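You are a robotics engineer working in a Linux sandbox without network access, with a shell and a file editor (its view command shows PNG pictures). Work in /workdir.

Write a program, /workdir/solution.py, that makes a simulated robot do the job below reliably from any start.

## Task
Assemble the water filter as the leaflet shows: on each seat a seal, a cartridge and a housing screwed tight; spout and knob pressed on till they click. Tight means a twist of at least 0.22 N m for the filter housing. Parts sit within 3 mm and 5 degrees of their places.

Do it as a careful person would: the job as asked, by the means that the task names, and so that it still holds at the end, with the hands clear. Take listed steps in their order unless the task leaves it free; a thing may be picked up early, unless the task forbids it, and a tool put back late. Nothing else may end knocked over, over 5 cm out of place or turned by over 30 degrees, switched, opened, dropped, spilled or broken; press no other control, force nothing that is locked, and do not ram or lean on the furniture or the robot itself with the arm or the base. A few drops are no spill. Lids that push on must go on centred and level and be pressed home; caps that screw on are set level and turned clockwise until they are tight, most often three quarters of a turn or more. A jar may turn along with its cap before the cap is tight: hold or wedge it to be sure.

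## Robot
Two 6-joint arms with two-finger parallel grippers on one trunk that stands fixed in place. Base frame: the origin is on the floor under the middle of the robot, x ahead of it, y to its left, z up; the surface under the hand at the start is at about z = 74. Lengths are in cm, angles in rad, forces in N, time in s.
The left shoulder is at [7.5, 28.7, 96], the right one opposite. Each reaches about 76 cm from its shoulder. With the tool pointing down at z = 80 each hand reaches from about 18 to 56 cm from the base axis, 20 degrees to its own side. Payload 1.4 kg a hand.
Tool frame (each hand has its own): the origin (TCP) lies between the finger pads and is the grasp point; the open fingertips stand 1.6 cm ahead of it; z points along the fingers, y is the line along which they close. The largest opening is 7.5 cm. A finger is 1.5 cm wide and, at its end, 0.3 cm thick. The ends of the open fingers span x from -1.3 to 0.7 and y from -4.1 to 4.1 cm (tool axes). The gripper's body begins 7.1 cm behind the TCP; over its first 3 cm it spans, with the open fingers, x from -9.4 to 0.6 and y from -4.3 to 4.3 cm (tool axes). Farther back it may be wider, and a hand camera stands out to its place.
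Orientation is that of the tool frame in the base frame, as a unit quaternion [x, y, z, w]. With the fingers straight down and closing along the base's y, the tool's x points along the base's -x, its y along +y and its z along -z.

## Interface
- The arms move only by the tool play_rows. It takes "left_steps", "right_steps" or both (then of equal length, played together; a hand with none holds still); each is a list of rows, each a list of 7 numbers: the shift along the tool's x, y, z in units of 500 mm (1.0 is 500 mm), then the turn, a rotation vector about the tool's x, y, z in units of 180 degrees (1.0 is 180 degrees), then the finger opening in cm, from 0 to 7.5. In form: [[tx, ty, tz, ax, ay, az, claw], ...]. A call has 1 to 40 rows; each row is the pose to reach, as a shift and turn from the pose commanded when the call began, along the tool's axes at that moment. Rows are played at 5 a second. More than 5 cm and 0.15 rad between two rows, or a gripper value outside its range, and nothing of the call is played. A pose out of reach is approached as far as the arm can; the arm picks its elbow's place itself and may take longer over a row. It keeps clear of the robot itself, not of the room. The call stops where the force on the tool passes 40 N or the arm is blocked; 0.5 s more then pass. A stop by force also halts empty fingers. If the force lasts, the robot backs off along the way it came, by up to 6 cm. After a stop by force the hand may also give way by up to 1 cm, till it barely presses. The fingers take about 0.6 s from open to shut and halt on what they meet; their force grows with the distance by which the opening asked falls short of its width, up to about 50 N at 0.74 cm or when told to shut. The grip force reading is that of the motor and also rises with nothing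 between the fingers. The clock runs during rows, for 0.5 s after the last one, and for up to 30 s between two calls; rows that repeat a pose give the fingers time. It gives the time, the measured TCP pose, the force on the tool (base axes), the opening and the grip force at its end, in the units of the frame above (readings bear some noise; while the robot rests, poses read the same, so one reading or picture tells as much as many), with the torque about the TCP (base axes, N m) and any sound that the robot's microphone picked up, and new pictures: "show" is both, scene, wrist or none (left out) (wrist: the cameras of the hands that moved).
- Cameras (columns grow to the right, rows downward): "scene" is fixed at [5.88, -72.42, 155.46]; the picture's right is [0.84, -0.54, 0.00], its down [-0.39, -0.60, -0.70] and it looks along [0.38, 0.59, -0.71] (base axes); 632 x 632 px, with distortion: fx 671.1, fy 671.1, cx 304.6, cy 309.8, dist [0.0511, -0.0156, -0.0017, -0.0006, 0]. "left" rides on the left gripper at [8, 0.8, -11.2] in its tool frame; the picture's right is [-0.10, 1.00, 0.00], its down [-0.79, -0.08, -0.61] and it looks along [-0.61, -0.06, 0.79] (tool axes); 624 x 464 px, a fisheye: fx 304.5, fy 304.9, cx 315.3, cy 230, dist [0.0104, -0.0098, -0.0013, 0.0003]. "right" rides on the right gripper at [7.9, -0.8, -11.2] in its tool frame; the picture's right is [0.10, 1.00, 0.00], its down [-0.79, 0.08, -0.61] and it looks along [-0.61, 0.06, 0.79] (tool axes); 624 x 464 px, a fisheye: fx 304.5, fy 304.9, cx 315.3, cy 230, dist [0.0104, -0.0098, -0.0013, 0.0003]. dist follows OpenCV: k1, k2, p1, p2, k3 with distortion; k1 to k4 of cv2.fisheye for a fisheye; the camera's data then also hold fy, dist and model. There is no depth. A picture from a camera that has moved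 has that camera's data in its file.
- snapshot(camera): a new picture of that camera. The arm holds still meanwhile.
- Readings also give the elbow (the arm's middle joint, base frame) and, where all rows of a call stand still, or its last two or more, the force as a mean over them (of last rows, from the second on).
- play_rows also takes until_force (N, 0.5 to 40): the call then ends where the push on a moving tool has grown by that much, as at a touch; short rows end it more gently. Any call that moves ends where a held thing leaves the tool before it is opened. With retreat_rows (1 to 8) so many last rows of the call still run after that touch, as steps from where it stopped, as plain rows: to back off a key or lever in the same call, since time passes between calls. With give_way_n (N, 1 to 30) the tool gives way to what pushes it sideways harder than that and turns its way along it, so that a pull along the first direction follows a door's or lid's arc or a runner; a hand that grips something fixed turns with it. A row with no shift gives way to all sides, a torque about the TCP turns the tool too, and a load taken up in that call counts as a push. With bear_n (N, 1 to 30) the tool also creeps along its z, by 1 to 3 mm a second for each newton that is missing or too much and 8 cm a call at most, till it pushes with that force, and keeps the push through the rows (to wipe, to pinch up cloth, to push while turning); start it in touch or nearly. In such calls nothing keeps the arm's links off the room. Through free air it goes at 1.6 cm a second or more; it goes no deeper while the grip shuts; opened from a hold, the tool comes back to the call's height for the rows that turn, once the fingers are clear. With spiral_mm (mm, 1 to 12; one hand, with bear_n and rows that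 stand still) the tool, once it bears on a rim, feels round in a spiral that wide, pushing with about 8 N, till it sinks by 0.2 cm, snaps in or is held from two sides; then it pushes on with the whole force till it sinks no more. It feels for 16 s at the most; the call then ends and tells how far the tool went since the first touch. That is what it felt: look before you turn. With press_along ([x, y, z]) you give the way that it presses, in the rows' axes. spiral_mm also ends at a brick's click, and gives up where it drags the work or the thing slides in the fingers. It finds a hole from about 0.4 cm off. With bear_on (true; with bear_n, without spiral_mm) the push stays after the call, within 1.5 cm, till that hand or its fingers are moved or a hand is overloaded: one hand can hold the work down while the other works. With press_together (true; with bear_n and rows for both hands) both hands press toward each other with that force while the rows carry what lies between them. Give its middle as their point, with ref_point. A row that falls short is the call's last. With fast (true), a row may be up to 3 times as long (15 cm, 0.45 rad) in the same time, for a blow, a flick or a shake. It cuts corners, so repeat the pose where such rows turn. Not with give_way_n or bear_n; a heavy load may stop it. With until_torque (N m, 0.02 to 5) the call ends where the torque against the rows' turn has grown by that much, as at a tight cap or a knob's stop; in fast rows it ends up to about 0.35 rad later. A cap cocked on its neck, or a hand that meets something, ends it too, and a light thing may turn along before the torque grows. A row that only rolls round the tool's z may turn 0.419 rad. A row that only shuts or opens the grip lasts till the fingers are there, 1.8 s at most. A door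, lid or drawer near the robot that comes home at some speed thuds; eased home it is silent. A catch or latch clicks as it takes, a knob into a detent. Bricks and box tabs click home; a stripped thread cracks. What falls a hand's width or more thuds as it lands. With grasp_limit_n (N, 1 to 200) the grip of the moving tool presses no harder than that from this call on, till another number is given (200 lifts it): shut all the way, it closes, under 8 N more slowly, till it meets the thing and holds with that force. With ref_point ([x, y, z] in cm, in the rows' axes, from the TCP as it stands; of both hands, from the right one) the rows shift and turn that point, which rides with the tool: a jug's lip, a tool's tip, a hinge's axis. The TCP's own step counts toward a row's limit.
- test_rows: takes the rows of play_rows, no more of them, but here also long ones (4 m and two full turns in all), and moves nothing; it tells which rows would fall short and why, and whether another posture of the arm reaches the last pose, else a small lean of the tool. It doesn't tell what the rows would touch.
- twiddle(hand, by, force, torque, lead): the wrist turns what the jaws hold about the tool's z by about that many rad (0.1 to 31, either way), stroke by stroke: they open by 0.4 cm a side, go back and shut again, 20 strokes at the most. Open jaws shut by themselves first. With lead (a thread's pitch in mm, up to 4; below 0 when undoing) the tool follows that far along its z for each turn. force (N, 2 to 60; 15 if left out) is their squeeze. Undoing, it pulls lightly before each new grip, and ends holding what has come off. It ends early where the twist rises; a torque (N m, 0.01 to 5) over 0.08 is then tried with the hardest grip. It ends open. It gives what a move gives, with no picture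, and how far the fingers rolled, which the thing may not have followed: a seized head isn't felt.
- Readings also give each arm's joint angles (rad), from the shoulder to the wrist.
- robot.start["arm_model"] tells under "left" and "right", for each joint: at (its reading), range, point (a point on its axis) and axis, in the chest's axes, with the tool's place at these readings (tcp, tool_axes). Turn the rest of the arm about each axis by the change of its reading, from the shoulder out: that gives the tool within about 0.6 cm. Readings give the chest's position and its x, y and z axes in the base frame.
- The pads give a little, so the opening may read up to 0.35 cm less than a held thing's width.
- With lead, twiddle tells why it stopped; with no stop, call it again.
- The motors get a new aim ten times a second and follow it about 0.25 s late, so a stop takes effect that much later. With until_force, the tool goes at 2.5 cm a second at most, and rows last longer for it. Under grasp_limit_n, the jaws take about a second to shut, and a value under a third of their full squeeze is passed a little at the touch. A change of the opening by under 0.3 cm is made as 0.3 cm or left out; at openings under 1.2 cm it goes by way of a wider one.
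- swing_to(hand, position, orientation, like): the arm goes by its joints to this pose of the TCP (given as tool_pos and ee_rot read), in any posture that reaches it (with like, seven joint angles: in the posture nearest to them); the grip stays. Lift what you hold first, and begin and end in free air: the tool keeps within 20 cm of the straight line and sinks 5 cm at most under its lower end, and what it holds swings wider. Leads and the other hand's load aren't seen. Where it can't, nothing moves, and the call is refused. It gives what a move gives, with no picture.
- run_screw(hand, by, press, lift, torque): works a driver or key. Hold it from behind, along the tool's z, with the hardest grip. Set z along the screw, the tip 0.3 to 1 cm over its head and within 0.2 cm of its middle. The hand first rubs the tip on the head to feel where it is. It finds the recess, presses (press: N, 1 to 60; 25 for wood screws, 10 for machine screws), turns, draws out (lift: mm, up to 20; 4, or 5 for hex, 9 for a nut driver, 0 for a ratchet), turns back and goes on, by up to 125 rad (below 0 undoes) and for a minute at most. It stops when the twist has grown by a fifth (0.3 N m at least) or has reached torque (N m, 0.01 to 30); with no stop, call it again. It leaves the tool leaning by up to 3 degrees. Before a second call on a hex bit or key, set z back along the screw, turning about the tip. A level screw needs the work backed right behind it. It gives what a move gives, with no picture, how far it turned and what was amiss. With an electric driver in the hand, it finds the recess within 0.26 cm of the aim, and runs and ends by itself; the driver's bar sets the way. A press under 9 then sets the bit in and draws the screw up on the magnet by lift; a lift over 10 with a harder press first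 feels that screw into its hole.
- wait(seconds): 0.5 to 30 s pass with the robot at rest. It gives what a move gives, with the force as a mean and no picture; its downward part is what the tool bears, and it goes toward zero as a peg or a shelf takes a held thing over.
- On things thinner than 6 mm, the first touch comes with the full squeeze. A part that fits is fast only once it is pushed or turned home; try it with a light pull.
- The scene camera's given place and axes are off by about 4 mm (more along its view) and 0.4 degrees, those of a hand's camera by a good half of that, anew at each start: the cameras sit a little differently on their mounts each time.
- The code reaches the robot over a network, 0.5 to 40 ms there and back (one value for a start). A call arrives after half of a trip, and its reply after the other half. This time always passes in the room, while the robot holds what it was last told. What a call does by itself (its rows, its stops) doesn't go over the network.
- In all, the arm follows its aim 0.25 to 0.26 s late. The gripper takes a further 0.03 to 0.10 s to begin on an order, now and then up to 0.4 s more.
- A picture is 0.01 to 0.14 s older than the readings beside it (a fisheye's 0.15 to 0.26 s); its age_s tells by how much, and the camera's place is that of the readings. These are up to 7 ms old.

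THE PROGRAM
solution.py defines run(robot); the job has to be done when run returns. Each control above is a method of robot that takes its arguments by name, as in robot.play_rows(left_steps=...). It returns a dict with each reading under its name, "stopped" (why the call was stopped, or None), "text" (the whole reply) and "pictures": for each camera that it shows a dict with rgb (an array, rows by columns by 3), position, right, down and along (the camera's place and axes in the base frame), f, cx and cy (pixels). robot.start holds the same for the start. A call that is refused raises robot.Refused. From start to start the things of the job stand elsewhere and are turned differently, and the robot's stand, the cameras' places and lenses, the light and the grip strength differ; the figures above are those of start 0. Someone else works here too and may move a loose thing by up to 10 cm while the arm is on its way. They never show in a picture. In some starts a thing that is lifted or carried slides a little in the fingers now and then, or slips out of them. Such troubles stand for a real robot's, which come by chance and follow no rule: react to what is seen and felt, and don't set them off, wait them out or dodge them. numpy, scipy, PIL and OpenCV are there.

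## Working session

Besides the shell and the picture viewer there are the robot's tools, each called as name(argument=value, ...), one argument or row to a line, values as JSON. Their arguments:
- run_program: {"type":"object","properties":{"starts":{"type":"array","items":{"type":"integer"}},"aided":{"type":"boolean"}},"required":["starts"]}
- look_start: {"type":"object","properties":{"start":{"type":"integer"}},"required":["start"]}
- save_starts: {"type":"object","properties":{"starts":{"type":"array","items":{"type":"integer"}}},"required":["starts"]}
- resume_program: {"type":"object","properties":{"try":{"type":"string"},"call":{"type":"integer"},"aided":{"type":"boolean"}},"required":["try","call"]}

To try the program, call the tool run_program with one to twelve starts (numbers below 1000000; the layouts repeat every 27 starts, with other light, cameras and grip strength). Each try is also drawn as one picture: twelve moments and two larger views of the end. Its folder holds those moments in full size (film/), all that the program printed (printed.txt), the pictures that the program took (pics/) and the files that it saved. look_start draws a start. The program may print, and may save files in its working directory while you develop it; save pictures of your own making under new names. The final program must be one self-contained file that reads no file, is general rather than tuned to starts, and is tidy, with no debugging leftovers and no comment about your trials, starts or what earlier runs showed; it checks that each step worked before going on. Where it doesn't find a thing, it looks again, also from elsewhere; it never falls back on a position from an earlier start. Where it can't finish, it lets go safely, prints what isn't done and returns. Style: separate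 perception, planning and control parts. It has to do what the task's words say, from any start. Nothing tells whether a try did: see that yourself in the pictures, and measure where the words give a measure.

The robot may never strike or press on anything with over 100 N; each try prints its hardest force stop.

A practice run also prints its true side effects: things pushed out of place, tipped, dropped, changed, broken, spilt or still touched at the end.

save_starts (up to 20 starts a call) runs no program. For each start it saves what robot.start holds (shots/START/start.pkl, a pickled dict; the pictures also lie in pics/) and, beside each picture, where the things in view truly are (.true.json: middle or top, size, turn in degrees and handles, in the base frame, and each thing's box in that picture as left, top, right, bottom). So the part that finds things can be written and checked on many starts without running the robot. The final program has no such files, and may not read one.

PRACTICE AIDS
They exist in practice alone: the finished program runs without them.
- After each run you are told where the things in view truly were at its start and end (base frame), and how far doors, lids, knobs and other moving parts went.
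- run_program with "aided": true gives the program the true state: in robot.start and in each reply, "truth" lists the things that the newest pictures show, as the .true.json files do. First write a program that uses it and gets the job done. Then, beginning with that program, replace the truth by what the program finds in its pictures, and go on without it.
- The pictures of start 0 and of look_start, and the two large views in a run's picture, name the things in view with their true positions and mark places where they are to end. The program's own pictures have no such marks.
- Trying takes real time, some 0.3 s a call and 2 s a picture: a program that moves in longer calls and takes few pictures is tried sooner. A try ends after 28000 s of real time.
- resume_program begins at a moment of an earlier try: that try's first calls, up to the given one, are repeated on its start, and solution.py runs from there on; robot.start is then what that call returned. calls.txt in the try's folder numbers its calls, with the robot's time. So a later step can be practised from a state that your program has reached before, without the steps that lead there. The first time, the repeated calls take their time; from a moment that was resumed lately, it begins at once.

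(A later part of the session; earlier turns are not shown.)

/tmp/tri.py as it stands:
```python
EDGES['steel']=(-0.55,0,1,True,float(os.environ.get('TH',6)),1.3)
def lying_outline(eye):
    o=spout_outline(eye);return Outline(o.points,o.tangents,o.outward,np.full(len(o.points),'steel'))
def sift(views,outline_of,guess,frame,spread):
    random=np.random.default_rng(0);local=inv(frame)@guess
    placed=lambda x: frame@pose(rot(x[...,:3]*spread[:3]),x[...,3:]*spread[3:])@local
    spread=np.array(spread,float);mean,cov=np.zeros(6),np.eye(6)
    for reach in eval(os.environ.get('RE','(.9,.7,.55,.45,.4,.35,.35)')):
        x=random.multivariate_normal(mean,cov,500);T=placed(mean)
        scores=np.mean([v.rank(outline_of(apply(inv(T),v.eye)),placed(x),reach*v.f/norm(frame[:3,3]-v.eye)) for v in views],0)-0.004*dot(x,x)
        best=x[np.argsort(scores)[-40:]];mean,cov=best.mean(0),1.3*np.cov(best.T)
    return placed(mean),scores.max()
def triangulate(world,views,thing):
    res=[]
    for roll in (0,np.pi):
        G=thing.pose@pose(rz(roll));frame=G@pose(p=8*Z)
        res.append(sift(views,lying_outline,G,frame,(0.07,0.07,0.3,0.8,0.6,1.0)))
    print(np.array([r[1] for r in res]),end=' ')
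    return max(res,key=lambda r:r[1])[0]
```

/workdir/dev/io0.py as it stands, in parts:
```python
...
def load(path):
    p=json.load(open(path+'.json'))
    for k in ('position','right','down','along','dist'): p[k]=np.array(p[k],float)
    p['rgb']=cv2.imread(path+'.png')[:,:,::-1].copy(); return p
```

```bash
cd /workdir; cat src/d2_find*; cat dev/t20.py
```

```text
# ======================================================================================
# Perception: finding and following the things
# ======================================================================================

WOOD_RGB = np.array([140.0, 100, 68])
HANDS = {"left": 1, "right": -1}


class Chart:
    """The table from above: for each colour and height, the share of the views that show it there."""

    def __init__(self, views, centre=(55, 0), half=(45, 70), cell=0.5):
        self.views, self.cell = views, cell
        x, y = [c + np.arange(-h, h + cell / 2, cell) for c, h in zip(centre, half)]
        self.points = np.stack(np.meshgrid(x, y, [TABLE], indexing="ij"), -1)[:, :, 0]
        self.labels = [view.colours() for view in views]
        self.allowed = np.ones(self.points.shape[:2], bool)
        self.in_reach = norm(abs(self.points[..., :2]) - [7.5, 28.7]) < 78
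        self.pixels = {}

    def share(self, colour, height):
        level = round(2 * height) / 2
        if level not in self.pixels:
            self.pixels[level] = [np.int16(np.clip(view.project(self.points + level * Z).round(), -1, 9999))
                                  for view in self.views]
        labels = np.array([cv2.remap(image, pixels, None, cv2.INTER_NEAREST)
                           for image, pixels in zip(self.labels, self.pixels[level])])
        return np.float32((labels & colour > 0).sum(0) / ((labels > 0).sum(0) + min(0.1 * len(labels), 0.5)))

    def explain(self, thing):
        """Takes a known thing out of the views, so that it is neither found again nor in the way."""
        if thing.kind in (SEAL_REST, HOLDER):
            return
        hulls = [solid.surface(0.3) for solid in thing.solids]
        kept = {SEAL: 0, BASE: RED | BLUE}.get(thing.kind, RED)       # a seal or the knob may lie on it
        for view, labels in zip(self.views, self.labels):
            labels[view.silhouette(hulls) & (labels & kept == 0)] = 0

    def disc(self, diameter):
        return cv2.getStructuringElement(cv2.MORPH_ELLIPSE, (int(diameter / self.cell) | 1,) * 2)

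    def off_table(self):
        """The wide areas that are not table: floor, walls and the leaflet."""
        foreign = cv2.medianBlur(np.uint8(self.share(FOREIGN, 0) > 0.55), 5)
        return cv2.morphologyEx(foreign, cv2.MORPH_OPEN, np.ones((25, 25), np.uint8)) > 0

    def matcher(self, colour, solids):
        """For any turn, a map of how well a coloured piece's section fits there and stands out from its surround."""
        height = np.mean([solid.frame[2, 3] for solid in solids])
        radius = max(norm(solid.surface(0)[:, :2]).max() for solid in solids)
        belt = max(1.2, max(solid.half[:2].min() for solid in solids) * 0.7)
        size = int((radius + belt + 1) / self.cell)
        steps = np.arange(-size, size + 1) * self.cell
        grid = np.stack(np.meshgrid(steps, steps, height + np.array([-0.4, 0, 0.4]), indexing="ij"), -1)
        distance = np.min([solid.distance(grid) for solid in solids], (0, 3))
        inside, around = [np.float32(m / m.sum()) for m in (distance < 0.12, (distance > 0.85) & (distance < 0.85 + belt))]
        share = self.share(colour, height)
        spill = share + 0.3 * (self.share(SEEN, height) == 0).astype(np.float32)
        share, spill = [cv2.GaussianBlur(m, (0, 0), (belt - 0.9) / 2 / self.cell) for m in (share, spill)]
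        return lambda yaw: cv2.filter2D(share, -1, spun(inside, yaw)) - cv2.filter2D(spill, -1, spun(around, yaw))

    def candidates(self, kind, count):
        """The poses at rest that agree best with a kind's colours, and their scores."""
        found = []
        for rest, floor in itertools.product(kind.rests, kind.floors):
            bonus = 0.12 * (kind in (KNOB, *CARTRIDGES) and rest[2, 2] > 0.9 and not floor)
            rest = shifted(rest, floor * Z - apply(rest, kind.centre) * [1, 1, 0])
            matchers = [self.matcher(colour, [solid.moved(rest) for solid in solids]) for colour, solids in kind.paints]
            for yaw in [0] if kind.round and rest[2, 2] > 0.9 else np.arange(0, 360, 10):
                score = self.allowed * self.in_reach * np.mean([matcher(yaw) for matcher in matchers], 0)
                for _ in range(2):
                    _, best, _, peak = cv2.minMaxLoc(score)
                    found.append((best + bonus * (best > 0.1), pose(rz(yaw * DEG), self.points[peak[::-1]]) @ rest))
                    cv2.circle(score, peak, int(3 / self.cell), 0, -1)
        chosen = []
        for score, T in sorted(found, key=lambda f: -f[0]):
            if len(chosen) < count and score > 0.12 and not any(alike(kind, T, other) for _, other in chosen):
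                chosen.append((score, T))
        return [(score, T) for score, T in chosen if score > chosen[0][0] - 0.25]


def spun(pattern, degrees):
    middle = (len(pattern) - 1) / 2
    return cv2.warpAffine(pattern, cv2.getRotationMatrix2D((middle, middle), float(degrees), 1), pattern.shape)


def alike(kind, A, B):
    shift = apply(A, kind.centre) - apply(B, kind.centre)
    angle = angle_between(A[:3, 2], B[:3, 2]) if kind.round else gap(A, B)[1]
    return norm(shift[:2]) < (6 if kind is BASE else 2) and abs(shift[2]) < 0.7 and angle < 25 * DEG


def fit_resting(view, kind, guess, blockers, search=0.0, spread=None):
    """The pose of a thing that lies near a guess, after a coarse search as far as asked."""
    frame = pose(p=apply(guess, kind.centre))
    pixel = norm(frame[:3, 3] - view.eye) / view.f
    if search:
        swing = 0 if kind.round and abs(guess[2, 2]) > 0.9 else 0.14
        step = max(4 * pixel, search / 7)
        poses = variations(guess, frame, (0, 0, swing, search, search, 0), (1, 1, 0.07, step, step, 1))
        guess = best_of(view, kind.outline, guess, poses, step / pixel)[0]
        frame = pose(p=apply(guess, kind.centre))
    tilt = 0.08 if kind is SPOUT else 0.015
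    widths = (9, 6, 4, 3, 2) if pixel < 0.09 else (6, 4, 3, 2)
    return fit_pose(view, kind.outline, guess, spread or (tilt, tilt, 0.15, 0.8, 0.8, 0.3), widths, frame, blockers)


def share_in_view(view, thing, blockers):
    points = thing.kind.outline(apply(inv(thing.pose), view.eye)).moved(thing.pose).points
    return (view.shows(points) & ~hidden(points, view.eye, blockers)).mean()


def rests_under_seals(world):
    """Likely poses of the seal rest, with scores: the seals lie along it, one of them on its middle."""
    places = [seal.pose[:3, 3] for seal in world.all(LOOSE, kind=SEAL)]
    return [(0.4, pose(rz(heading(b - a)), [a[0], a[1], TABLE])) for a, b in itertools.permutations(places, 2)]


def find(world, chart, kind):
    """The best supported thing of a kind that the views show besides the known things, if any."""
    best, least = None, 0.8
    guesses = chart.candidates(kind, 8 if kind is SPOUT else 4)
    for score, guess in guesses + (rests_under_seals(world) if kind is SEAL_REST else []):
        thing = Thing(kind, guess)
        blockers = world.blockers(thing)
        sharpness = [share_in_view(view, thing, blockers) ** 2 * view.f / norm(thing.centre - view.eye)
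                     for view in chart.views]
        fits = [fit_resting(chart.views[i], kind, guess, blockers) for i in np.argsort(sharpness)[::-1][:3]]
        fits = [fit for fit in fits if fit.in_view > 0.3]
        if fits:
            centres = np.array([apply(fit.pose, kind.centre) for fit in fits])
            scatter = norm(centres - np.median(centres, 0))
            merit = score + np.mean([fit.support for fit in fits]) - 0.15 * scatter.mean()
            fit = fits[np.argmax([fit.support for fit in fits] - 0.2 * scatter)]
            twin = any(alike(kind, fit.pose, other.pose) for other in world.all(LOOSE, FITTED, kind=kind))
            if merit > least and fit.support > kind.sure and not twin:
                best, least = Thing(kind, fit.pose), merit
    return best


def chart_of(world, views):
    chart = Chart(views)
    for thing in world.all(LOOSE, FITTED):
        chart.explain(thing)
    chart.allowed = ~chart.off_table()
    return chart


def complete(world, chart):
    """Adds the things that the world lacks, as far as the chart shows them; tells whether there were any."""
    added = False
    for kind in INVENTORY:
        while world.lacks(kind) and (thing := find(world, chart, kind)):
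            world.add(thing)
            chart.explain(thing)
            added = True
    return added


def map_table(world, chart):
    """Notes where the leaflet stands and how far the table reaches."""
    beyond = chart.points[~chart.allowed]
    beyond = beyond[(beyond[:, 0] > world.base.pose[0, 3]) & (abs(beyond[:, 1]) < 45)]
    if len(beyond):
        foot = beyond[beyond[:, 0] < beyond[:, 0].min() + 7]
        leaflet = box((0, 12), (foot[:, 1].min() - 1, foot[:, 1].max() + 1), (0, 32))
        world.walls = FURNITURE + [leaflet.moved(pose(ry(15 * DEG), [foot[:, 0].min(), 0, TABLE]))]
    foreign = cv2.morphologyEx(np.uint8(chart.share(FOREIGN, 0) > 0.55), cv2.MORPH_OPEN, chart.disc(3))
    world.table = chart.points[::4, ::4][cv2.dilate(foreign, chart.disc(13))[::4, ::4] == 0]


def levelled(base):
    return pose(rz(heading(base[:3, 0])), [base[0, 3], base[1, 3], BASE_LEVEL])


def fit_base(view, guess, blockers, tilt, shift, width):
    """The filter base near a guess. Its near side shows two edges, so either may lead the way."""
    frame, spread, fits = pose(p=guess[:3, 3]), [tilt] * 3 + [shift] * 3, []
    for outline, reach in itertools.product((base_body_outline, deck_outline), (width, width / 2)):
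        rough = fit_pose(view, outline, guess, spread, (reach, 0.7 * reach, 5), frame, blockers).pose
        fits.append(fit_pose(view, base_outline, guess, spread, (6, 4, 3, 2), frame,
                             [*blockers, *Thing(BASE, rough).solids[1:]], rough))
        if fits[-1].support > 0.9:
            break
    return max(fits, key=lambda fit: fit.support)


def find_base(view, near, radius, blockers=()):
    """The filter base within some distance of a place, in a view whose camera may be several degrees off."""
    chart = Chart([view], near[:2], (radius + 22, radius + 22), 1.0)
    chart.allowed = norm(chart.points[..., :2] - near[:2]) < radius
    best = None
    for _, guess in chart.candidates(BASE, 4):
        fit = fit_base(view, guess, blockers, 0.06, 2.0, 18)
        if fit.in_view > 0.4 and fit.support > (best.support if best else 0.75):
            best = fit
        if best and best.support > 0.9:
            break
    return best


def first_sight(models, views, scene):
    """Finds the filter base and notes each arm's sightings of it; gives its place and the doubt in it, or None."""
    chart = Chart(views + [scene], cell=1.0)
    chart.allowed = abs(chart.points[..., 1]) < 45
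    for _, guess in chart.candidates(BASE, 6):
        fits = {view: fit for view in views if (fit := find_base(view, guess[:3, 3], 10))}
        if len(fits) > 1:
            break
    else:
        return None
    base = levelled(max(fits.values(), key=lambda fit: fit.support * fit.in_view).pose)
    for view, fit in fits.items():
        if gap(fit.pose, base)[1] < 0.4:
            note_sighting(models[view.side], view, fit)
    base = calibrate(list(models.values()), base, 10)
    for view in views:
        view.camera = models[view.side].camera(view.joints)
        if view not in fits:
            note_sighting(models[view.side], view, fit_base(view, base, (), 0.03, 1.5, 14))
    fit = fit_base(scene, base, (), 0.02, 1.5, 16)
    if fit.support > 0.55 and fit.in_view > 0.5:
        ray = fit.pose[:3, 3] - scene.eye
        return levelled(shifted(fit.pose, ray / ray[2] * (BASE_LEVEL - fit.pose[2, 3]))), 0.6
    return base, 5


def note_sighting(model, view, fit):
    if fit.support > 0.8 and fit.in_view > 0.4:
        noise = np.linalg.inv(fit.information) + np.diag([0.003] * 3 + [0.12] * 3) ** 2
        model.sightings.append((view.joints, inv(view.camera) @ fit.pose, np.linalg.cholesky(np.linalg.inv(noise)).T))


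def aim_scene(scene, base, blockers=()):
    """Shifts the scene camera to where it sees the filter base at its known place."""
    fit = fit_base(scene, base, blockers, 0.005, 0.8, 12)
    if fit.support > 0.55 and fit.in_view > 0.3:
        scene.camera = shifted(scene.camera, base[:3, 3] - fit.pose[:3, 3])


def calibrate(models, anchor, doubt):
    """Fits the errors of the arms to their sightings of the filter base; gives its place near the anchor."""
    def placed(x):
        return shifted(anchor @ pose(rz(x[2] * DEG)), [x[0], x[1], 0])

    def residual(x):
        misses = [x[:3] / doubt]
        for model, parameters in zip(models, x[3:].reshape(len(models), -1)):
            model.set_parameters(parameters)
            misses += [(parameters - model.PRIOR) / model.SPREAD, model.misses(placed(x)).ravel()]
        return np.concatenate(misses)

    x = np.concatenate([np.zeros(3)] + [model.parameters for model in models])
    while True:
        x = gauss_newton(residual, x, 3)
        residual(x)
        sizes = [norm(model.misses(placed(x))) for model in models]
        worst = np.argmax([size.max(initial=0) for size in sizes])
        if sizes[worst].max(initial=0) < 8:
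            return placed(x)
        del models[worst].sightings[np.argmax(sizes[worst])]


class Eyes:
    """Turns the robot's pictures into views, with each camera's colours and mount set right."""

    def __init__(self, start, models):
        self.models, self.gains = models, {}
        for side, model in models.items():
            view = View(start["pictures"][side], model.mount)
            fit = fit_pose(view, partial(finger_outline, HANDS[side]), pose(), [0.005] * 3 + [0.25] * 3,
                           (14, 8, 5, 3, 2), view.camera)
            if fit.support > 0.6:
                model.mount = inv(fit.pose) @ model.mount

    def view(self, name, picture, reading):
        joints = {side: model.motor_state(reading) for side, model in self.models.items()}
        arms = [solid for side in SIDES if side != name for solid in arm_solids(self.models[side], joints[side])]
        if name in SIDES:
            model = self.models[name]
            tool = model.tool(joints[name])
            hulls = [apply(tool, hull) for hull in gripper_hulls(HANDS[name], reading[name + "_opening"])]
            view = View(picture, model.camera(joints[name]), gripper=hulls, arms=arms)
            view.side, view.joints, view.tool = name, joints[name], tool
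        else:
            view = View(picture, camera_pose(picture), arms=arms)
        if name not in self.gains:
            self.gains[name] = wood_gain(view)
        view.gain = self.gains[name]
        return view


def wood_gain(view):
    """The factors for red, green and blue that give the table its usual colour."""
    points = box_corners(np.arange(30, 70), np.arange(-45, 45), [TABLE])
    rgb = view.sample(view.rgb, view.project(points))[view.shows(points)] + 1.0
    wood = rgb[(abs(np.log(rgb[:, 0] / rgb[:, 1]) - 0.38) < 0.27) & (abs(np.log(rgb[:, 1] / rgb[:, 2]) - 0.5) < 0.42)]
    return np.float32(WOOD_RGB / np.median(wood, 0) if len(wood) > 50 else np.ones(3))
# triangulation of the lying spout on recorded triples
exec(open('/workdir/dev/pc.py').read())
import re
def triples(runs):
    for run in sorted(glob.glob('/workdir/runs/'+runs)):
        name=os.path.basename(run);Ns=[int(l.split()[0]) for l in open(run+'/out.txt') if ' triangulate ' in l]
        P={d.n:d for d in percepts(name,'follow','spout')} if Ns else {}
        for N in Ns:
            ds=[P[n] for n in sorted(P) if n<=N][-3:];yield name,N,ds
def show(rows,H=130,S=300,C=6):
    ims=[]
    for label,v,T in rows:
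        c=v.project(apply(T,SPOUT.centre));k=S/(2*H);M=np.array([[k,0,-(c[0]-H)*k],[0,k,-(c[1]-H)*k]]);I=cv2.warpAffine(v.rgb[:,:,::-1],M,(S,S),flags=cv2.INTER_CUBIC);I=np.uint8(255*(I/255.)**0.7)
        P=SPOUT.outline(apply(inv(T),v.eye)).moved(T).points
        for x,y in v.project(P)[v.shows(P)]@M[:,:2].T+M[:,2]: cv2.circle(I,(int(x),int(y)),1,(0,255,0),-1)
        cv2.putText(I,label,(5,20),0,.6,(0,255,255),2);ims.append(I)
    while len(ims)%C: ims.append(ims[0]*0)
    cv2.imwrite('/workdir/v/a.png',np.vstack([np.hstack(ims[i:i+C]) for i in range(0,len(ims),C)]))
if __name__=='__main__':
    exec(os.environ.get('PRE',''));rows=[]
    for name,N,ds in triples(sys.argv[1]):
        d=ds[-1];t0=time.process_time();T=triangulate(d.world,[x.view for x in ds],d.thing);t0=time.process_time()-t0;t=d.t;c=apply(T,SPOUT.centre)
        sup=[fit_resting(x.view,SPOUT,T,d.world.blockers(d.thing),0,(.005,.005,.01,.2,.2,.05)).support for x in ds]
        print(name[-2:],N,'err',c-t['centre'],'tilt %.1f (%d) roll %.1f dyaw %.0f'%(np.degrees(np.arccos(T[2,2])),t['tilt'],np.degrees(np.arcsin(T[2,0])),np.degrees(wrap(heading(T[:3,0])-t['yaw']*DEG))),np.array(sup),'%.1fs'%t0)
        if '%s:%d'%(name[-2:],N) in sys.argv[2:]: rows+=[('%s:%d'%(name[-2:],x.n),x.view,T) for x in ds]
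    if rows: show(rows)
```

```bash
cd /workdir; cat src/e_plan*; cat dev/wrap.py dev/x20.py
```

```text
# ======================================================================================
# Planning: grasps, and the way of a part to its site
# ======================================================================================

def finger_balls():
    """Balls that fill one finger: centre, radius and the room that each should have."""
    rows = []
    for z, near, far, thick, count in ((1.45, 0.5, -0.5, 0.3, 3), (0.7, 0.55, -1.1, 0.42, 3), (0, 0.6, -1.6, 0.55, 4),
                                       (-0.7, 0.65, -2.0, 0.65, 4), (-1.4, 0.65, -2.4, 0.75, 4),
                                       (-2.4, 0.6, -3.1, 1.15, 4), (-3.6, 0.5, -4.1, 1.6, 4),
                                       (-4.8, 0.3, -5.6, 2.0, 4), (-6, 0.1, -7.8, 2.4, 5)):
        rows += [[x, 0.08 + thick / 2, z, thick / 2, 0.4 + 0.1 * (1.45 - z)] for x in np.linspace(near, far, count)]
    return np.array(rows)


FINGER = finger_balls()
PALM = np.vstack([balls(1.6, box_corners((-7.8, -4.4, -0.9), (-3, 0, 3), (-8.6,))),
                  balls(3.3, box_corners((-4.4,), (0,), (-12, -16))),
                  balls(1.0, box_corners((0, 2.2, 4.4, 6.6), (0,), (-12.4,)))])
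CAMERA = balls(0.65, box_corners((-0.5, 0.5), (-0.5, 0.5), (-0.3, -1.55)))
LINKS = ((2, balls(4.0, np.linspace([6, 0, 6], [20, 0, 6], 3))), (3, balls(4.5, 0 * X)), (4, balls(3.8, [0 * X, 5 * X])))
NO_LOAD = np.zeros((0, 4))
STANDOFF, LIFT = 4.5, 4.0
RELAY = 2.0       # the price of setting a part down and taking it anew


def backed(tool, distance=STANDOFF):
    return tool @ pose(p=-distance * Z)


def arm_balls(model, q, opening, load=NO_LOAD):
    """Centres of the balls that fill an arm at each of many postures, their radii and the room they want."""
    frames = model.frames(q)
    half = np.broadcast_to(opening, q.shape[:-1])[..., None, None] / 2
    fingers = [apply(frames[-1], (FINGER[:, :3] + half * Y) * [1, side, 1]) for side in (1, -1)]
    others = [(frames[-1], np.vstack([PALM, load])), (frames[-1] @ model.mount, CAMERA)]
    others += [(frames[j], link) for j, link in LINKS]
    radii = np.concatenate([FINGER[:, 3]] * 2 + [link[:, 3] for _, link in others])
    room = np.r_[FINGER[:, 4], FINGER[:, 4], np.full(len(radii) - 2 * len(FINGER), 1.6)]
    return np.concatenate(fingers + [apply(T, link[:, :3]) for T, link in others], -2), radii, room


def reach_price(model, poses):
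    """What it costs to work near the arm's limits; the last axis but two lists poses that go together."""
    q, margin = model.solve(poses)
    folded = ((q[..., 3] > -22 * DEG) & (abs(q[..., 5]) > 80 * DEG)).any(-1)      # the wrist follows poorly there
    return np.where(margin.min(-1) > 0.06, (np.maximum(0.3 - margin.min(-1), 0) / 0.22) ** 2 + 1.5 * folded, np.inf)


def room_price(model, poses, opening, solids, slack=0.0):
    """What it costs to work close to other things."""
    points, radii, room = arm_balls(model, model.solve(poses)[0], opening[:, None])
    share = np.minimum((clearance(points, radii, solids, 1.6) + slack) / room, 1)
    worst = share.min((-1, -2))
    return np.where(worst > 0.1, 2 * (1 - worst) ** 2 + (1 - share[:, 0]).sum(-1) / 20, np.inf)


def work_prices(model, tools, opening, prices, solids, stations, slack=0.0):
    """Adds the prices of reach and of room for tool poses; `stations` gives the poses that go with each."""
    prices = np.array(np.broadcast_to(prices, tools.shape[:-2]), float)
    opening = np.broadcast_to(opening, prices.shape)
    open_ = np.isfinite(prices)
    prices[open_] += reach_price(model, stations(tools[open_]))
    if solids is not None:
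        which = np.argwhere(np.isfinite(prices))
        for batch in np.array_split(which, 1 + len(which) // 150):
            at = tuple(batch.T)
            prices[at] += room_price(model, stations(tools[at]), opening[at], solids, slack)
    return prices


@dataclass(eq=False)
class Stop:
    """Poses in which a part may be taken or left, the price of each, and how far it is lifted there."""
    poses: np.ndarray
    price: object = 0.0
    lift: float = LIFT
    slack: float = 0.0        # by this much the fingers may crowd their surround
    site: Site = None

    def passes(self, tools):
        """The poses that a grasp passes: at the part, backed off from it and lifted with it."""
        return np.stack([tools, backed(tools, 1.2), backed(tools), shifted(tools, self.lift / 2 * Z),
                         shifted(tools, self.lift * Z)], -3)

    def rate(self, model, kind, grasps, solids):
        """For each grasp the best tool pose here and its price. Without solids only the reach counts."""
        poses = (self.poses[:, None] @ pose(ROUND)).reshape(-1, 4, 4) if kind.round else self.poses
        holds = grasps.poses
        if self.site and kind is SEAL:
            holds = np.array([hooking(hold, inv(hold), pose(), 0, 0.3) for hold in holds])
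        tools = poses @ holds[:, None]
        askew, dip, camera_on_top = abs(tools[..., 2, 1]), -tools[..., 2, 2], tools[..., 2, 0] > 0.2
        prices = np.where((dip > -0.02) & (askew < 0.65), self.price + grasps.price[:, None] + 1.5 * askew ** 2, np.inf)
        if self.site:
            out_of_sight = angle_between(inv(grasps.poses @ model.mount)[:, None, :3, 3], Z) > 38 * DEG
            prices = np.where(camera_on_top | out_of_sight, np.inf, prices + 9 * np.maximum(0.6 - dip, 0))
        prices = work_prices(model, tools, grasps.opening[:, None], prices, solids, self.passes, self.slack)
        best = np.arange(len(tools)), prices.argmin(1)
        return tools[best], prices[best]


def site_stop(world, site):
    if site.kind is SEAL:
        return Stop(site.pose(world.base.pose, NECK_TOP)[None], lift=2.5, slack=0.2, site=site)
    T, lift = site.pose(world.base.pose, site.rest), site.entry - site.rest + 1.5
    if site.kind.round:
        return Stop(T[None], lift=lift, site=site)
    yaw = heading(T[:3, 0]) + np.radians(np.arange(-180, 180, 10))
    swivel = abs(wrap(yaw) - heading(T[:3, 0]))
    prices = np.where(abs(wrap(yaw)) < 140 * DEG, 0.3 * swivel, np.inf)
    return Stop(pose(rz(yaw), T[:3, 3]), prices, lift, site=site)


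def spare_spots(world, solids, count=16):
    """Well spread points of the table with room round them, near enough to one of the arms."""
    points = world.table[(world.table[:, 0] > 27) & (norm(abs(world.table[:, :2]) - [6, 29]) < 56)]
    room = np.min([clearance(points + height * Z, 0, solids[len(FURNITURE):], 12) for height in (1, 6)], 0)
    spots = []
    while len(spots) < count and room.max(initial=0) > 4.5:
        best = np.argmax(room - 0.06 * abs(points[:, 1]))
        if room[best] > 4.5:
            spots.append(points[best])
        room[norm(points - points[best]) < 7] = 0
    return spots


def table_stops(world, kind, solids, may_lie, raised=0.0):
    """All the ways in which a part may be left on the table; the fingers may need it raised a little."""
    stops = []
    for spot, rest in itertools.product(spare_spots(world, solids), kind.rests):
        standing = rest[2, 2] > 0.9
        rest = shifted(rest, (raised + 0.45 * (kind in (SEAL, SPOUT))) * Z - apply(rest, kind.centre) * [1, 1, 0])
        for T in pose(ROUND[:1] if standing else ROUND[::2], spot) @ rest:
            room = clearance(apply(T, kind.balls[:, :3]), kind.balls[:, 3], solids[1:], 4).min()
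            if room > 1.5 and (standing or may_lie):
                price = 0.2 * (4 - room) + 0.6 * (not standing) + 2 * (kind is SEAL)
                stops.append(Stop(T[None], price, slack=0.1))
    return stops


@dataclass
class Leg:
    """One carry: who takes the part how, and where it goes."""
    price: float
    side: str
    thing: Thing
    width: float
    opening: float
    take: np.ndarray          # the tool's poses
    leave: np.ndarray
    lift: float
    stop: Stop


def cheapest_route(costs):
    """From costs by arm, stop and grasp: the price and the legs (arm, grasp, from, to) from stop 0 to stop 1."""
    value = np.full(costs.shape[1], np.inf)
    value[1] = 0
    for _ in range(4):
        leave = costs + value[:, None]
        take = costs + leave.min(1)[:, None]
        value[2:] = take.min((0, 2))[2:] + RELAY
    legs, here = [], 0
    while here != 1 and len(legs) < 4:
        arm, grasp = np.unravel_index(take[:, here].argmin(), take[:, here].shape)
        legs.append((arm, grasp, here, leave[arm, :, grasp].argmin()))
        here = legs[-1][-1]
    return take[:, 0].min(), legs


def plan_leg(world, models, thing, site, holder=None, grasp=None, direct=True):
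    """The first leg of a part's cheapest way to its site, or None. A holder and its grasp may be given."""
    kind, solids = thing.kind, world.solids(thing)
    grasps = kind.grasps if holder is None else grasp + kind.grasps
    goal = site_stop(world, site)
    lift = goal.lift + 1 if norm((thing.pose - site.pose(world.base.pose, 0))[:2, 3]) < 2 else LIFT
    stops = [Stop(thing.pose[None], lift=lift, slack=0.2), goal]
    rated, exact = {}, set()

    def costs():
        for a, s in itertools.product(range(2), range(len(stops))):
            if (a, s) not in rated:
                rated[a, s] = stops[s].rate(models[SIDES[a]], kind, grasps, None)
        table = np.array([[rated[a, s][1] for s in range(len(stops))] for a in range(2)])
        if holder is not None:
            table[:, 0], table[SIDES.index(holder), 0, 0] = np.inf, 0
            table[SIDES.index(holder), 1, 0] += 0 if direct else 20
        return table

    while True:
        price, legs = cheapest_route(costs())
        rough = {(a, s) for a, _, *ends in legs for s in ends} - exact
        if np.isfinite(price) and rough:
            for a, s in rough:
                rated[a, s] = stops[s].rate(models[SIDES[a]], kind, grasps, solids)
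            exact |= rough
        elif price > RELAY + 0.5 and len(stops) == 2 and (spare := table_stops(world, kind, solids, kind in (HOUSING, SPOUT))):
            stops += spare
        elif np.isfinite(price):
            a, g, _, s = legs[0]
            return Leg(price, SIDES[a], thing, grasps.width[g], grasps.opening[g], rated[a, 0][0][g], rated[a, s][0][g],
                       lift, stops[s])
        else:
            return None


def plan_take(models, thing, solids, grasps):
    """The best way to take a part up, wherever it is to go; its price may be infinite."""
    legs = []
    for side, model in models.items():
        tools, prices = Stop(thing.pose[None], slack=0.2).rate(model, thing.kind, grasps, solids)
        g = prices.argmin()
        legs.append(Leg(prices[g], side, thing, grasps.width[g], grasps.opening[g], tools[g], None, LIFT, None))
    return min(legs, key=lambda leg: leg.price)


def plan_rescue(world, models, thing):
    """The way to take up a part that is hard to get at, or None."""
    leg = plan_take(models, thing, world.solids(thing), thing.kind.far or thing.kind.grasps)
    return leg if np.isfinite(leg.price) else None


def hemmed_in(world, models, thing):
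    """Whether a part is out of the usual reach, or would be much harder to take once the filter has grown."""
    now, later = [plan_take(models, thing, world.solids(thing) + more, thing.kind.grasps).price
                  for more in ([], world.coming(thing.kind))]
    return np.isinf(later) or later > now + 1.5


def plan_rest(world, models, side, thing, grasp):
    """The leg that takes a held part to a free place on the table where it is easy to take again."""
    kind, solids = thing.kind, world.solids(thing) + world.coming(thing.kind)
    for raised in (0, 0.5, 1.1, 2):
        legs = []
        for stop in table_stops(world, kind, solids, True, raised):
            (tool,), (price,) = stop.rate(models[side], kind, grasp, solids)
            if np.isfinite(price):
                legs.append(Leg(price, side, thing, grasp.width[0], grasp.opening[0], None, tool, LIFT, stop))
        if legs:
            return min(sorted(legs, key=lambda leg: leg.price)[:8], key=lambda leg: leg.price + min(
                plan_take(models, Thing(kind, leg.leave @ inv(grasp.poses[0])), solids, kind.grasps).price, 20))
    raise Mishap(f"there is no place to leave the {kind.name}")


# ---- development recorder and tracer (not part of the final program)
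import pickle as _pk, time as _tm, os as _os, traceback as _tb
RESUME = None; PARTS = 99
class Enough(Exception): pass
np.set_printoptions(precision=2, suppress=True, linewidth=250)
_S = dict(n=0, depth=0, fits=[], truth=[], last=None, out=None, rig=None, sites=None, done=None, k=0)
def say(*a): print('%3d %s' % (_S['n'], ' ' * _S['depth']) + ' '.join(' '.join(str(x).split()).replace('[ ', '[').replace(' ]', ']') for x in a), file=_S['out'], flush=True)
class Recorder:
    def __init__(s, robot, start=None):
        s.robot = robot; s.Refused = robot.Refused; s.start = start or robot.start; s.live = 'offline' not in vars(type(robot))
        if s.live: s.f = open('calls.pkl', 'wb')
        s.save('start', {}, robot.start)
    def save(s, name, kw, r):
        if 'time' in r: _S['last'] = r
        if r.get('truth'): _S['truth'] = r['truth']
        if not s.live: return
        q = dict(r); q['pictures'] = {c: {k: v for k, v in p.items() if k != 'rgb'} for c, p in (r.get('pictures') or {}).items()}
        for c, p in (r.get('pictures') or {}).items(): cv2.imwrite('c%03d_%s.png' % (_S['n'], c), p['rgb'][:, :, ::-1], [cv2.IMWRITE_PNG_COMPRESSION, 1])
        _pk.dump((name, kw, q), s.f); s.f.flush()
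    def call(s, name, kw):
        r = getattr(s.robot, name)(**kw); _S['n'] += 1; s.save(name, kw, r)
        if r.get('stopped') or r.get('heard') or 'out of reach' in r['text']: say('!!', (r.get('stopped') or '')[:90], r.get('heard') or '', 'OUT OF REACH' * ('out of reach' in r['text']))
        return r
    def play_rows(s, **kw): return s.call('play_rows', kw)
    def snapshot(s, **kw): return s.call('snapshot', kw)
_TN = {'seal': 'sealing', 'housing': 'housing', 'spout': 'swivel', 'knob': 'knob', 'seal rest': 'rest', 'spout holder': 'holder', 'filter base': 'filter base'}
def _true(th):
    n = _TN.get(th.kind.name, th.kind.name.split()[0]); l = [t for t in _S['truth'] if n in t['name']]
    return min(l, key=lambda t: norm(np.array(t['centre']) - th.centre)) if l else None
def _tt(th, local=False):
    t = _true(th)
    if not t: return ''
    b = [x for x in _S['truth'] if 'filter base' in x['name']]
    if local and b:
        B = pose(rz(b[0]['yaw'] * DEG), b[0]['centre'][:2] + [74.5]) @ pose(p=X)
        return '| T %s tilt %d yaw %d' % (apply(inv(B), t['centre']) - th.kind.centre[2] * Z, t['tilt'], wrap((t['yaw'] - b[0]['yaw']) * DEG) / DEG)
    return '| T %s tilt %d yaw %d' % (np.array(t['centre']), t['tilt'], t['yaw'])
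def _lean(T): return 'lean%d' % np.degrees(np.arccos(-T[2, 2]))
def _sup(): return ' '.join('%.2f/%.2f' % f for f in _S['fits'][-3:])
def _hook(owner, name, before=None, after=None):
    f = owner[name] if isinstance(owner, dict) else getattr(owner, name)
    def g(*a, **k):
        if before: say(name, *before(*a, **k)); _S['depth'] += 1
        _S['fits'] = []; t = _tm.process_time()
        try: r = f(*a, **k)
        finally: _S['depth'] -= bool(before)
        t = _tm.process_time() - t
        if after:
            o = after(r, *a, **k)
            if o: say(name, *o, 'cpu%.0f' % t if t > 2 and not before else '')
        return r
    if isinstance(owner, dict): owner[name] = g
    else: setattr(owner, name, g)
_G = globals(); _fit_pose = fit_pose
def fit_pose(*a, **k):
    r = _fit_pose(*a, **k); _S['fits'].append((r.support, r.in_view)); return r
def _leg(l): return ('none',) if not l else (l.side, '%.1f' % l.price, l.thing.centre, _lean(l.take) if l.take is not None else '', 'o%.1f' % l.opening, *(('->', 'site' if l.stop.site else l.leave[:3, 3], _lean(l.leave)) if l.stop else ()))
def _rel(world, base):
    a = _S['rig'].busy
    if not a.load or base is None: return ''
    H = inv(base) @ a.load.pose; return 'held at %s tilt %s %s' % (H[:3, 3], np.degrees(H[:2, 2]).round(), _tt(a.load, True))
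_hook(_G, 'plan_leg', None, lambda r, *a, **k: _leg(r))
_hook(_G, 'plan_rescue', None, lambda r, w, m, t: (t.kind.name,) + _leg(r))
_hook(_G, 'bring_forward', lambda r: ())
_hook(_G, 'plan_rest', None, lambda r, *a, **k: _leg(r))
_hook(_G, 'plan_stroke', None, lambda r, m, t, a, s: (m.side, 'want %d' % np.degrees(a)) + (('none',) if not r else ('%.1f' % r.price, _lean(r.tools[0]), '%d deg' % np.degrees(r.angle), r.opening)))
_hook(_G, 'follow', None, lambda r, w, v, t, s=None: (t.kind.name, 'NONE' if r is None else apply(r, t.kind.centre) - t.centre, _sup(), _tt(t) if r is None else '') if r is None or _S.get('picking') else None)
_hook(_G, 'sight_base', None, lambda r, w, v, k=None: ('NONE' if r is None else '%s %.1f' % ((r - (w.base.pose if k is None else k))[:3, 3], np.degrees(gap(r, w.base.pose if k is None else k)[1])), _sup(), _rel(w, r)))
_hook(_G, 'fit_held', None, lambda r, w, v, t, g: ('KEPT' if r is g else '%s %.1f' % (apply(r, t.kind.centre) - apply(g, t.kind.centre), np.degrees(angle_between(r[:3, 2], g[:3, 2]))), _sup(), 'w%.2f' % _S['last'][v.side + '_opening']))
_hook(_G, 'fit_seated', None, lambda r, w, v, s, b: ('NONE' if r is None else '%s tilt %s yaw %d' % (r[:3, 3] - s.spot * [1, 1, 0], np.degrees(r[:2, 2]).round(), np.degrees(heading(r[:3, 0]))), _sup(), _tt(s.thing, True)))
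_hook(_G, 'triangulate', None, lambda r, w, v, t: (apply(r, t.kind.centre), 'tilt %.1f roll %.1f' % (np.degrees(np.arccos(r[2, 2])), np.degrees(np.arcsin(r[2, 0]))), 'was', t.centre, _sup(), _tt(t)))
_hook(_G, 'review', None, lambda r, w, v: ('CHANGED', [t.kind.name for t in w.all(LOST)]) if r else None)
_hook(World, 'add', None, lambda r, w, t: (t.kind.name, t.centre, _tt(t)))
_hook(_G, 'turn_once', None, lambda r, a, p: ('twist %.2f' % a.twist, 'rest', len(r), 'grip %.0f' % a.reading[a.side + '_grip_force'], 'lag', (a.tool - a.command)[:3, 3]))
_hook(Arm, 'shut', None, lambda r, a, w, s: ('w%.2f' % a.reading[a.side + '_opening'], 'of', w))
_hook(Arm, 'press', None, lambda r, a, f, p: ('%.0f N' % norm(f), 'clicks', a.clicks))
_hook(Rig, 'search', lambda r, k: (k.name,))
def _percept(name):
    f = _G[name]
    def g(world, view, *a):
        if isinstance(view, list):
            for v in view: _G['follow'](world, v, *a)
            return f(world, view, *a)
        if not hasattr(view, 'free'): return f(world, view, *a)
        if _S.get('pf') is None: _S['pf'] = open(_S.get('pfname', 'percepts.pkl'), 'wb')
        T = world.things; enc = lambda x: ('T', T.index(x)) if isinstance(x, Thing) else ('S', x.name, T.index(x.thing)) if isinstance(x, Site) else x
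        d = dict(name=name, n=getattr(view, 'n', _S['n']), view={k: v for k, v in vars(view).items() if k not in ('rgb', 'free')}, free=cv2.imencode('.png', view.free)[1], truth=_S['truth'],
                 things=[(t.kind.name, t.pose.copy(), t.state) for t in T], args=[enc(x) for x in a], opening=_S['last'].get(str(view.side) + '_opening'))
        d['result'] = r = f(world, view, *a); _pk.dump(d, _S['pf']); _S['pf'].flush(); return r
    _G[name] = g
for _n in ('follow', 'sight_base', 'fit_held', 'fit_seated', 'triangulate'): _percept(_n)
_ev = Eyes.view
def _evn(s, *a):
    v = _ev(s, *a); v.n = _S['n']; return v
Eyes.view = _evn
_pick = pick_up
def pick_up(*a):
    _S['picking'] = 1
    try: return _pick(*a)
    finally: _S['picking'] = 0
for _n in ('pick_up', 'set_down', 'put_on', 'begin_stroke'): _hook(_G, _n, lambda *a, **k: ('t%.0f' % _S['last']['time'],))
_hook(_G, 'plan_touch', None, lambda r, m, s, l, st, so: ('push' if st is PUSH_IN else 'draw', '%.1f' % r[0], l, _lean(r[1][0])))
_hook(Arm, 'slide', None, lambda r, a, *t, **k: (len(t), 'lag', (a.tool - a.command)[:3, 3], 'F', np.array(a.reading[a.side + '_contact_force'])))
_hook(_G, 'let_go', lambda a: ('lag', (a.tool - a.command)[:3, 3]))
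_init = Mishap.__init__
def _mishap(s, text): _init(s, text); say('MISHAP', text[:150])
Mishap.__init__ = _mishap
_KINDS = {k.name: k for k in (*INVENTORY, BASE)}
def _state():
    rig, T = _S['rig'], _S['rig'].world.things; ix = lambda t: None if t is None else T.index(t)
    return dict(call=_S['n'], things=[(t.kind.name, t.pose, t.state) for t in T], walls=[vars(w) for w in rig.world.walls], table=rig.world.table, gains=rig.eyes.gains,
                sites=[ix(s.thing) for s in _S['sites']], done=[s in _S['done'] for s in _S['sites']],
                arms={k: dict({n: getattr(a, n) for n in ('aim', 'opening', 'grip', 'held_width', 'open_width', 'clicks')}, load=ix(a.load), parameters=a.model.parameters, mount=a.model.mount,
                              reading={x: y for x, y in a.reading.items() if x != 'pictures'}) for k, a in rig.arms.items()})
def _restore(rig, sites, done, d):
    w = rig.world; w.things = [Thing(_KINDS[n], p, s) for n, p, s in d['things']]; w.base = w.things[0]; w.walls = [Solid(**x) for x in d['walls']]; w.table = d['table']; rig.eyes.gains = d['gains']
    for s, i, x in zip(sites, d['sites'], d['done']):
        s.thing = None if i is None else w.things[i]
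        if x: done.add(s)
    for k, a in rig.arms.items():
        x = dict(d['arms'][k]); a.model.set_parameters(x.pop('parameters')); a.model.mount = x.pop('mount'); i = x.pop('load'); a.load = None if i is None else w.things[i]; vars(a).update(x)
    _S['n'] = d['call']
def _keep():
    if not getattr(_S['rig'].robot, 'live', 0): return
    _pk.dump(_state(), open('s%03d.pkl' % _S['n'], 'wb'))
_fit = fit
def fit(rig, site):
    if site in _S['done']: return True
    _S['k'] += 1
    if _S['k'] > PARTS: raise Enough
    _keep(); say('=====', site.name, 't%.0f' % _S['last']['time'], 'cpu%.0f' % _tm.process_time()); return _fit(rig, site)
def _finisher(f):
    def g(rig, arm, site): _keep(); say('--', f.__name__, 't%.0f' % _S['last']['time']); return f(rig, arm, site)
    return g
FINISHES = {k: _finisher(f) for k, f in FINISHES.items()}
_assemble = assemble
def assemble(rig, sites, done):
    _S.update(sites=sites, done=done)
    if RESUME: _restore(rig, sites, done, _pk.load(open('/workdir/runs/%s/s%03d.pkl' % RESUME, 'rb')))
    say('base', rig.world.base.pose[:3, 3], '%.1f' % np.degrees(heading(rig.world.base.pose[:3, 0])), [len(m.sightings) for m in rig.models.values()], 'lacks', [k.name for k in INVENTORY if rig.world.lacks(k)])
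    return _assemble(rig, sites, done)
_survey = Rig.survey
def _surv(rig):
    _S['rig'] = rig
    if not RESUME: _survey(rig)
Rig.survey = _surv
_run = run
def run(robot):
    _S['out'] = _S['out'] or open('out.txt', 'w'); start = None
    if RESUME:
        d = '/workdir/runs/' + RESUME[0]
        while not _os.path.exists(d + '/c000_scene.png') or _os.path.exists(d + '/from.txt'): d = '/workdir/runs/' + open(d + '/from.txt').read()
        start = _pk.load(open(d + '/calls.pkl', 'rb'))[2]; open('from.txt', 'w').write(RESUME[0]); _S['n'] = RESUME[1]
        for c, p in start['pictures'].items(): p['rgb'] = np.ascontiguousarray(cv2.imread(d + '/c000_%s.png' % c)[:, :, ::-1])
    try: _run(Recorder(robot, start))
    except Enough: pass
    except Exception: say(_tb.format_exc()); raise
    say('end t%.0f cpu%.0f' % (_S['last']['time'], _tm.process_time()))

# experiment: only knob and spout, with extra views of the seated spout
def assemble(rig, sites, done):
    _S.update(sites=sites, done=done)
    say('base', rig.world.base.pose[:3, 3], 'lacks', [k.name for k in INVENTORY if rig.world.lacks(k)])
    for site in sites[9:]:
        if fit(rig, site): done.add(site)
        empty_hands(rig)
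_ph = FINISHES[SPOUT]
def _extra(rig, arm, site):
    say('extra views')
    for view in rig.views(arm, apply(site.thing.pose, BEND), site.thing, None, WIDEST, distance=9):
        base = sight_base(rig.world, view)
        if base is not None: fit_seated(rig.world, view, site, base)
def _ph2(rig, arm, site):
    _extra(rig, arm, site); _ph(rig, arm, site); _extra(rig, rig.busy, site)
FINISHES[SPOUT] = _ph2
ATTEMPTS = 3
```

```bash
cd /workdir; cat dev/pc.py; ls shots | tr '\n' ' '; python3 - <<'E'
import json,glob,numpy as np
for s in range(27):
    f=glob.glob(f'shots/{s}/pics/*scene*.true.json')
    if not f: continue
    d=json.load(open(f[0])); d=d if isinstance(d,list) else d.get('things',d)
    sp=[t for t in d if 'swivel' in t['name']]; ho=[t for t in d if 'holder' in t['name']]
    if not sp or not ho: print(s,'-',len(sp),len(ho)); continue
    sp,ho=sp[0],ho[0]
    a=np.radians(ho['yaw']);R=np.array([[np.cos(a),np.sin(a)],[-np.sin(a),np.cos(a)]])
    print(s,sp['centre'],sp['tilt'],sp['yaw'],'rel',(R@(np.array(sp['centre'])-ho['centre'])[:2]).round(1),(sp['yaw']-ho['yaw']+180)%360-180)
E
```

```text
# loader for recorded perception calls: for d in percepts(runs,name): d.world,d.view,d.args,d.result,d.truth,d.base (base pose seen in that view)
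exec(open('/workdir/dev/an3.py').read())
from types import SimpleNamespace as NS
KINDS={k.name:k for k in (*INVENTORY,BASE)}
def percepts(runs,name,kind=None,only=None):
    for run in sorted(glob.glob('/workdir/runs/'+runs)):
        if not os.path.exists(run+'/percepts.pkl'): continue
        f=open(run+'/percepts.pkl','rb');L=[]
        while 1:
            try: L.append(pickle.load(f))
            except Exception: break
        bases={d['n']:d['result'] for d in L if d['name']=='sight_base'};seen=set()
        for d in L:
            if d['name']!=name or only and d['n'] not in only: continue
            w=World();w.things=[Thing(KINDS[n],p,s) for n,p,s in d['things']];w.base=w.things[0];args=[];th=None
            for a in d['args']:
                if isinstance(a,tuple) and a[0]=='T': th=a=w.things[a[1]]
                elif isinstance(a,tuple) and a[0]=='S': th=w.things[a[2]];a=Site(*[r for r in SITES if r[0]==a[1]][0],th)
                args.append(a)
            if kind and kind not in th.kind.name or (d['n'],id(th) if name=='follow' else 0) in seen: continue
            seen.add((d['n'],0))
            v=View.__new__(View);vars(v).update(d['view']);v.free=cv2.imdecode(d['free'],0)
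            v.rgb=np.ascontiguousarray(cv2.imread(run+'/c%03d_%s.png'%(d['n'],v.side or 'scene'))[:,:,::-1])
            if name=='fit_held': th.pose=v.tool@d['result']
            b=[x for x in d['truth'] if 'filter base' in x['name']]
            B=pose(rz(b[0]['yaw']*DEG),b[0]['centre'][:2]+[74.5])@pose(p=X) if b else None
            yield NS(run=os.path.basename(run),n=d['n'],world=w,view=v,args=args,thing=th,result=d['result'],truth=d['truth'],base=bases.get(d['n']),B=B,t=th and truth_of(d['truth'],th),opening=d['opening'])
0 1 10 11 12 13 14 15 16 17 18 19 2 20 21 22 23 24 25 26 27 28 29 3 30 31 32 33 34 35 36 37 38 39 4 5 6 7 8 9 0 [39.9, -38.3, 75.0] 94 71.0 rel [  4.3 -16.6] 161.0
1 [69.2, -17.2, 75.0] 94 9.0 rel [-16.8   7.7] 99.0
2 [62.0, -10.0, 75.5] 94 69.0 rel [-24.   10.5] 159.0
3 [49.2, -17.1, 75.0] 94 2.0 rel [-11.9 -12.3] 92.0
4 [61.7, -39.0, 75.8] 87 -119.0 rel [4.3 1.8] -46.0
5 [50.5, -43.4, 75.0] 94 -112.0 rel [ 14.4 -16. ] -22.0
6 [59.9, -24.6, 75.0] 94 -52.0 rel [-12.9   4.2] 39.0
7 - 1 0
8 [43.6, -21.9, 75.9] 94 167.0 rel [-12.1 -22.9] -103.0
9 [49.2, -38.6, 75.8] 90 166.0 rel [ 1.3 -2.3] -122.0
10 [72.9, -21.2, 75.2] 87 -22.0 rel [0.9 5.7] 69.0
11 [66.5, -31.6, 75.2] 87 -66.0 rel [2.5 8.8] 42.0
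12 [53.3, -19.4, 75.7] 99 -47.0 rel [ 8.3 -3.5] 42.0
13 [68.2, -24.7, 75.1] 88 -29.0 rel [-0.6  6.7] 78.0
14 [37.1, -40.5, 75.0] 94 178.0 rel [ 11.5 -14.4] -92.0
15 [57.6, -28.1, 75.7] 88 111.0 rel [ 6.4 -3.5] -135.0
16 [59.8, -24.4, 75.2] 87 -132.0 rel [6.2 1.9] -27.0
17 [52.3, -34.8, 75.6] 98 -36.0 rel [ 5.8 -2. ] 37.0
18 - 1 0
19 [54.6, -1.2, 75.0] 94 -28.0 rel [-17.8   3.1] 62.0
20 [48.1, -43.9, 75.0] 94 32.0 rel [ 6.9 -5.6] 135.0
21 [36.2, -41.3, 75.0] 94 -3.0 rel [  7.3 -20.3] 87.0
22 [65.4, -23.2, 75.7] 99 127.0 rel [-9.1  6.4] -138.0
23 [46.3, -48.3, 75.0] 94 43.0 rel [ 12.9 -11.3] 125.0
24 [50.5, -31.9, 76.2] 95 32.0 rel [-1.4 -8.7] 126.0
25 [61.4, -28.6, 75.6] 94 133.0 rel [ 7.9 -1.8] -162.0
26 [52.3, -25.0, 75.4] 94 -170.0 rel [-1.8  3.5] -73.0
```

```bash
cd /workdir; time PRE="$(cat /tmp/tri.py)" python3 dev/t20.py '033_*' 64:0 2>&1 | tail -30
```

```text
[0.98 0.64] 58 38 err [-0.92 -0.35  0.3 ] tilt 88.3 (87) roll -1.1 dyaw -0 [0.65 0.5  0.51] 0.5s
[0.97 0.63] 58 50 err [-1.12  0.02  0.46] tilt 95.9 (94) roll 2.9 dyaw -0 [0.64 0.84 0.51] 0.5s
[1.   0.64] 59 40 err [-0.22 -0.56  0.41] tilt 94.4 (94) roll 1.5 dyaw -1 [0.76 0.69 0.7 ] 0.4s
[0.91 0.71] 59 52 err [-0.27 -0.31  0.41] tilt 96.5 (94) roll 2.3 dyaw -1 [0.67 0.71 0.51] 0.4s
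[0.91 0.6 ] 62 41 err [0.03 0.19 0.33] tilt 96.6 (94) roll 22.6 dyaw -2 [0.82 0.71 0.58] 0.4s
[0.63 0.98] 64 39 err [-0.91  0.39  0.36] tilt 87.0 (87) roll -15.3 dyaw -0 [0.77 0.62 0.69] 0.5s
[0.64 0.99] 64 43 err [-0.79  0.47  0.23] tilt 87.4 (87) roll -14.7 dyaw 0 [0.81 0.8  0.78] 0.5s
[0.62 0.97] 64 51 err [-0.56  0.46  0.11] tilt 86.8 (87) roll -14.6 dyaw -1 [0.75 0.78 0.83] 0.5s
[0.95 0.59] 66 40 err [-0.28  0.14  0.25] tilt 98.5 (99) roll -1.6 dyaw 1 [0.78 0.63 0.74] 0.4s
[0.95 0.59] 66 52 err [-0.3   0.14  0.5 ] tilt 97.8 (94) roll 0.7 dyaw 1 [0.66 0.58 0.54] 0.4s
[0.96 0.61] 66 60 err [-0.25  0.16  0.45] tilt 97.2 (94) roll -0.1 dyaw 2 [0.64 0.75 0.52] 0.4s
[0.95 0.61] 66 68 err [-0.26  0.17  0.43] tilt 96.9 (94) roll 0.2 dyaw 1 [0.55 0.63 0.58] 0.4s
[0.91 0.56] 69 41 err [-1.35 -1.31  0.51] tilt 90.8 (88) roll 4.1 dyaw -1 [0.51 0.53 0.57] 0.4s
[0.92 0.6 ] 69 53 err [-2.46 -0.61  0.54] tilt 96.3 (94) roll 1.8 dyaw -1 [0.67 0.58 0.51] 0.4s
[0.93 0.59] 71 40 err [ 0.04 -0.92  0.38] tilt 97.3 (98) roll -6.5 dyaw -1 [0.72 0.79 0.68] 0.4s
[0.94 0.69] 76 39 err [-0.26 -0.34  0.14] tilt 101.7 (99) roll 2.5 dyaw -1 [0.6  0.52 0.7 ] 0.4s
[0.9  0.57] 76 53 err [-0.6  -0.28  0.35] tilt 96.4 (94) roll 3.0 dyaw -1 [0.8  0.57 0.67] 0.4s
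[0.96 0.59] 77 40 err [-1.19  0.05  0.45] tilt 95.3 (94) roll 0.5 dyaw 0 [0.57 0.37 0.62] 0.4s
[0.84 0.49] 77 52 err [-0.34  0.65  0.6 ] tilt 93.9 (93) roll -1.2 dyaw 0 [0.73 0.8  0.59] 0.4s
[0.85 0.49] 77 127 err [-0.36  0.64  0.67] tilt 94.0 (93) roll 1.2 dyaw -1 [0.71 0.79 0.62] 0.4s
[0.86 0.6 ] 78 38 err [-0.14 -0.77  0.56] tilt 96.5 (95) roll 33.6 dyaw -1 [0.55 0.42 0.52] 0.4s
[0.82 0.59] 78 46 err [-0.11 -0.84  0.59] tilt 97.5 (95) roll 27.8 dyaw -2 [0.62 0.42 0.41] 0.4s
[0.85 0.59] 78 54 err [-0.04 -0.83  0.54] tilt 97.4 (95) roll 26.4 dyaw -1 [0.57 0.51 0.41] 0.4s
real	0m12.430s
user	0m12.018s
sys	0m0.546s
```

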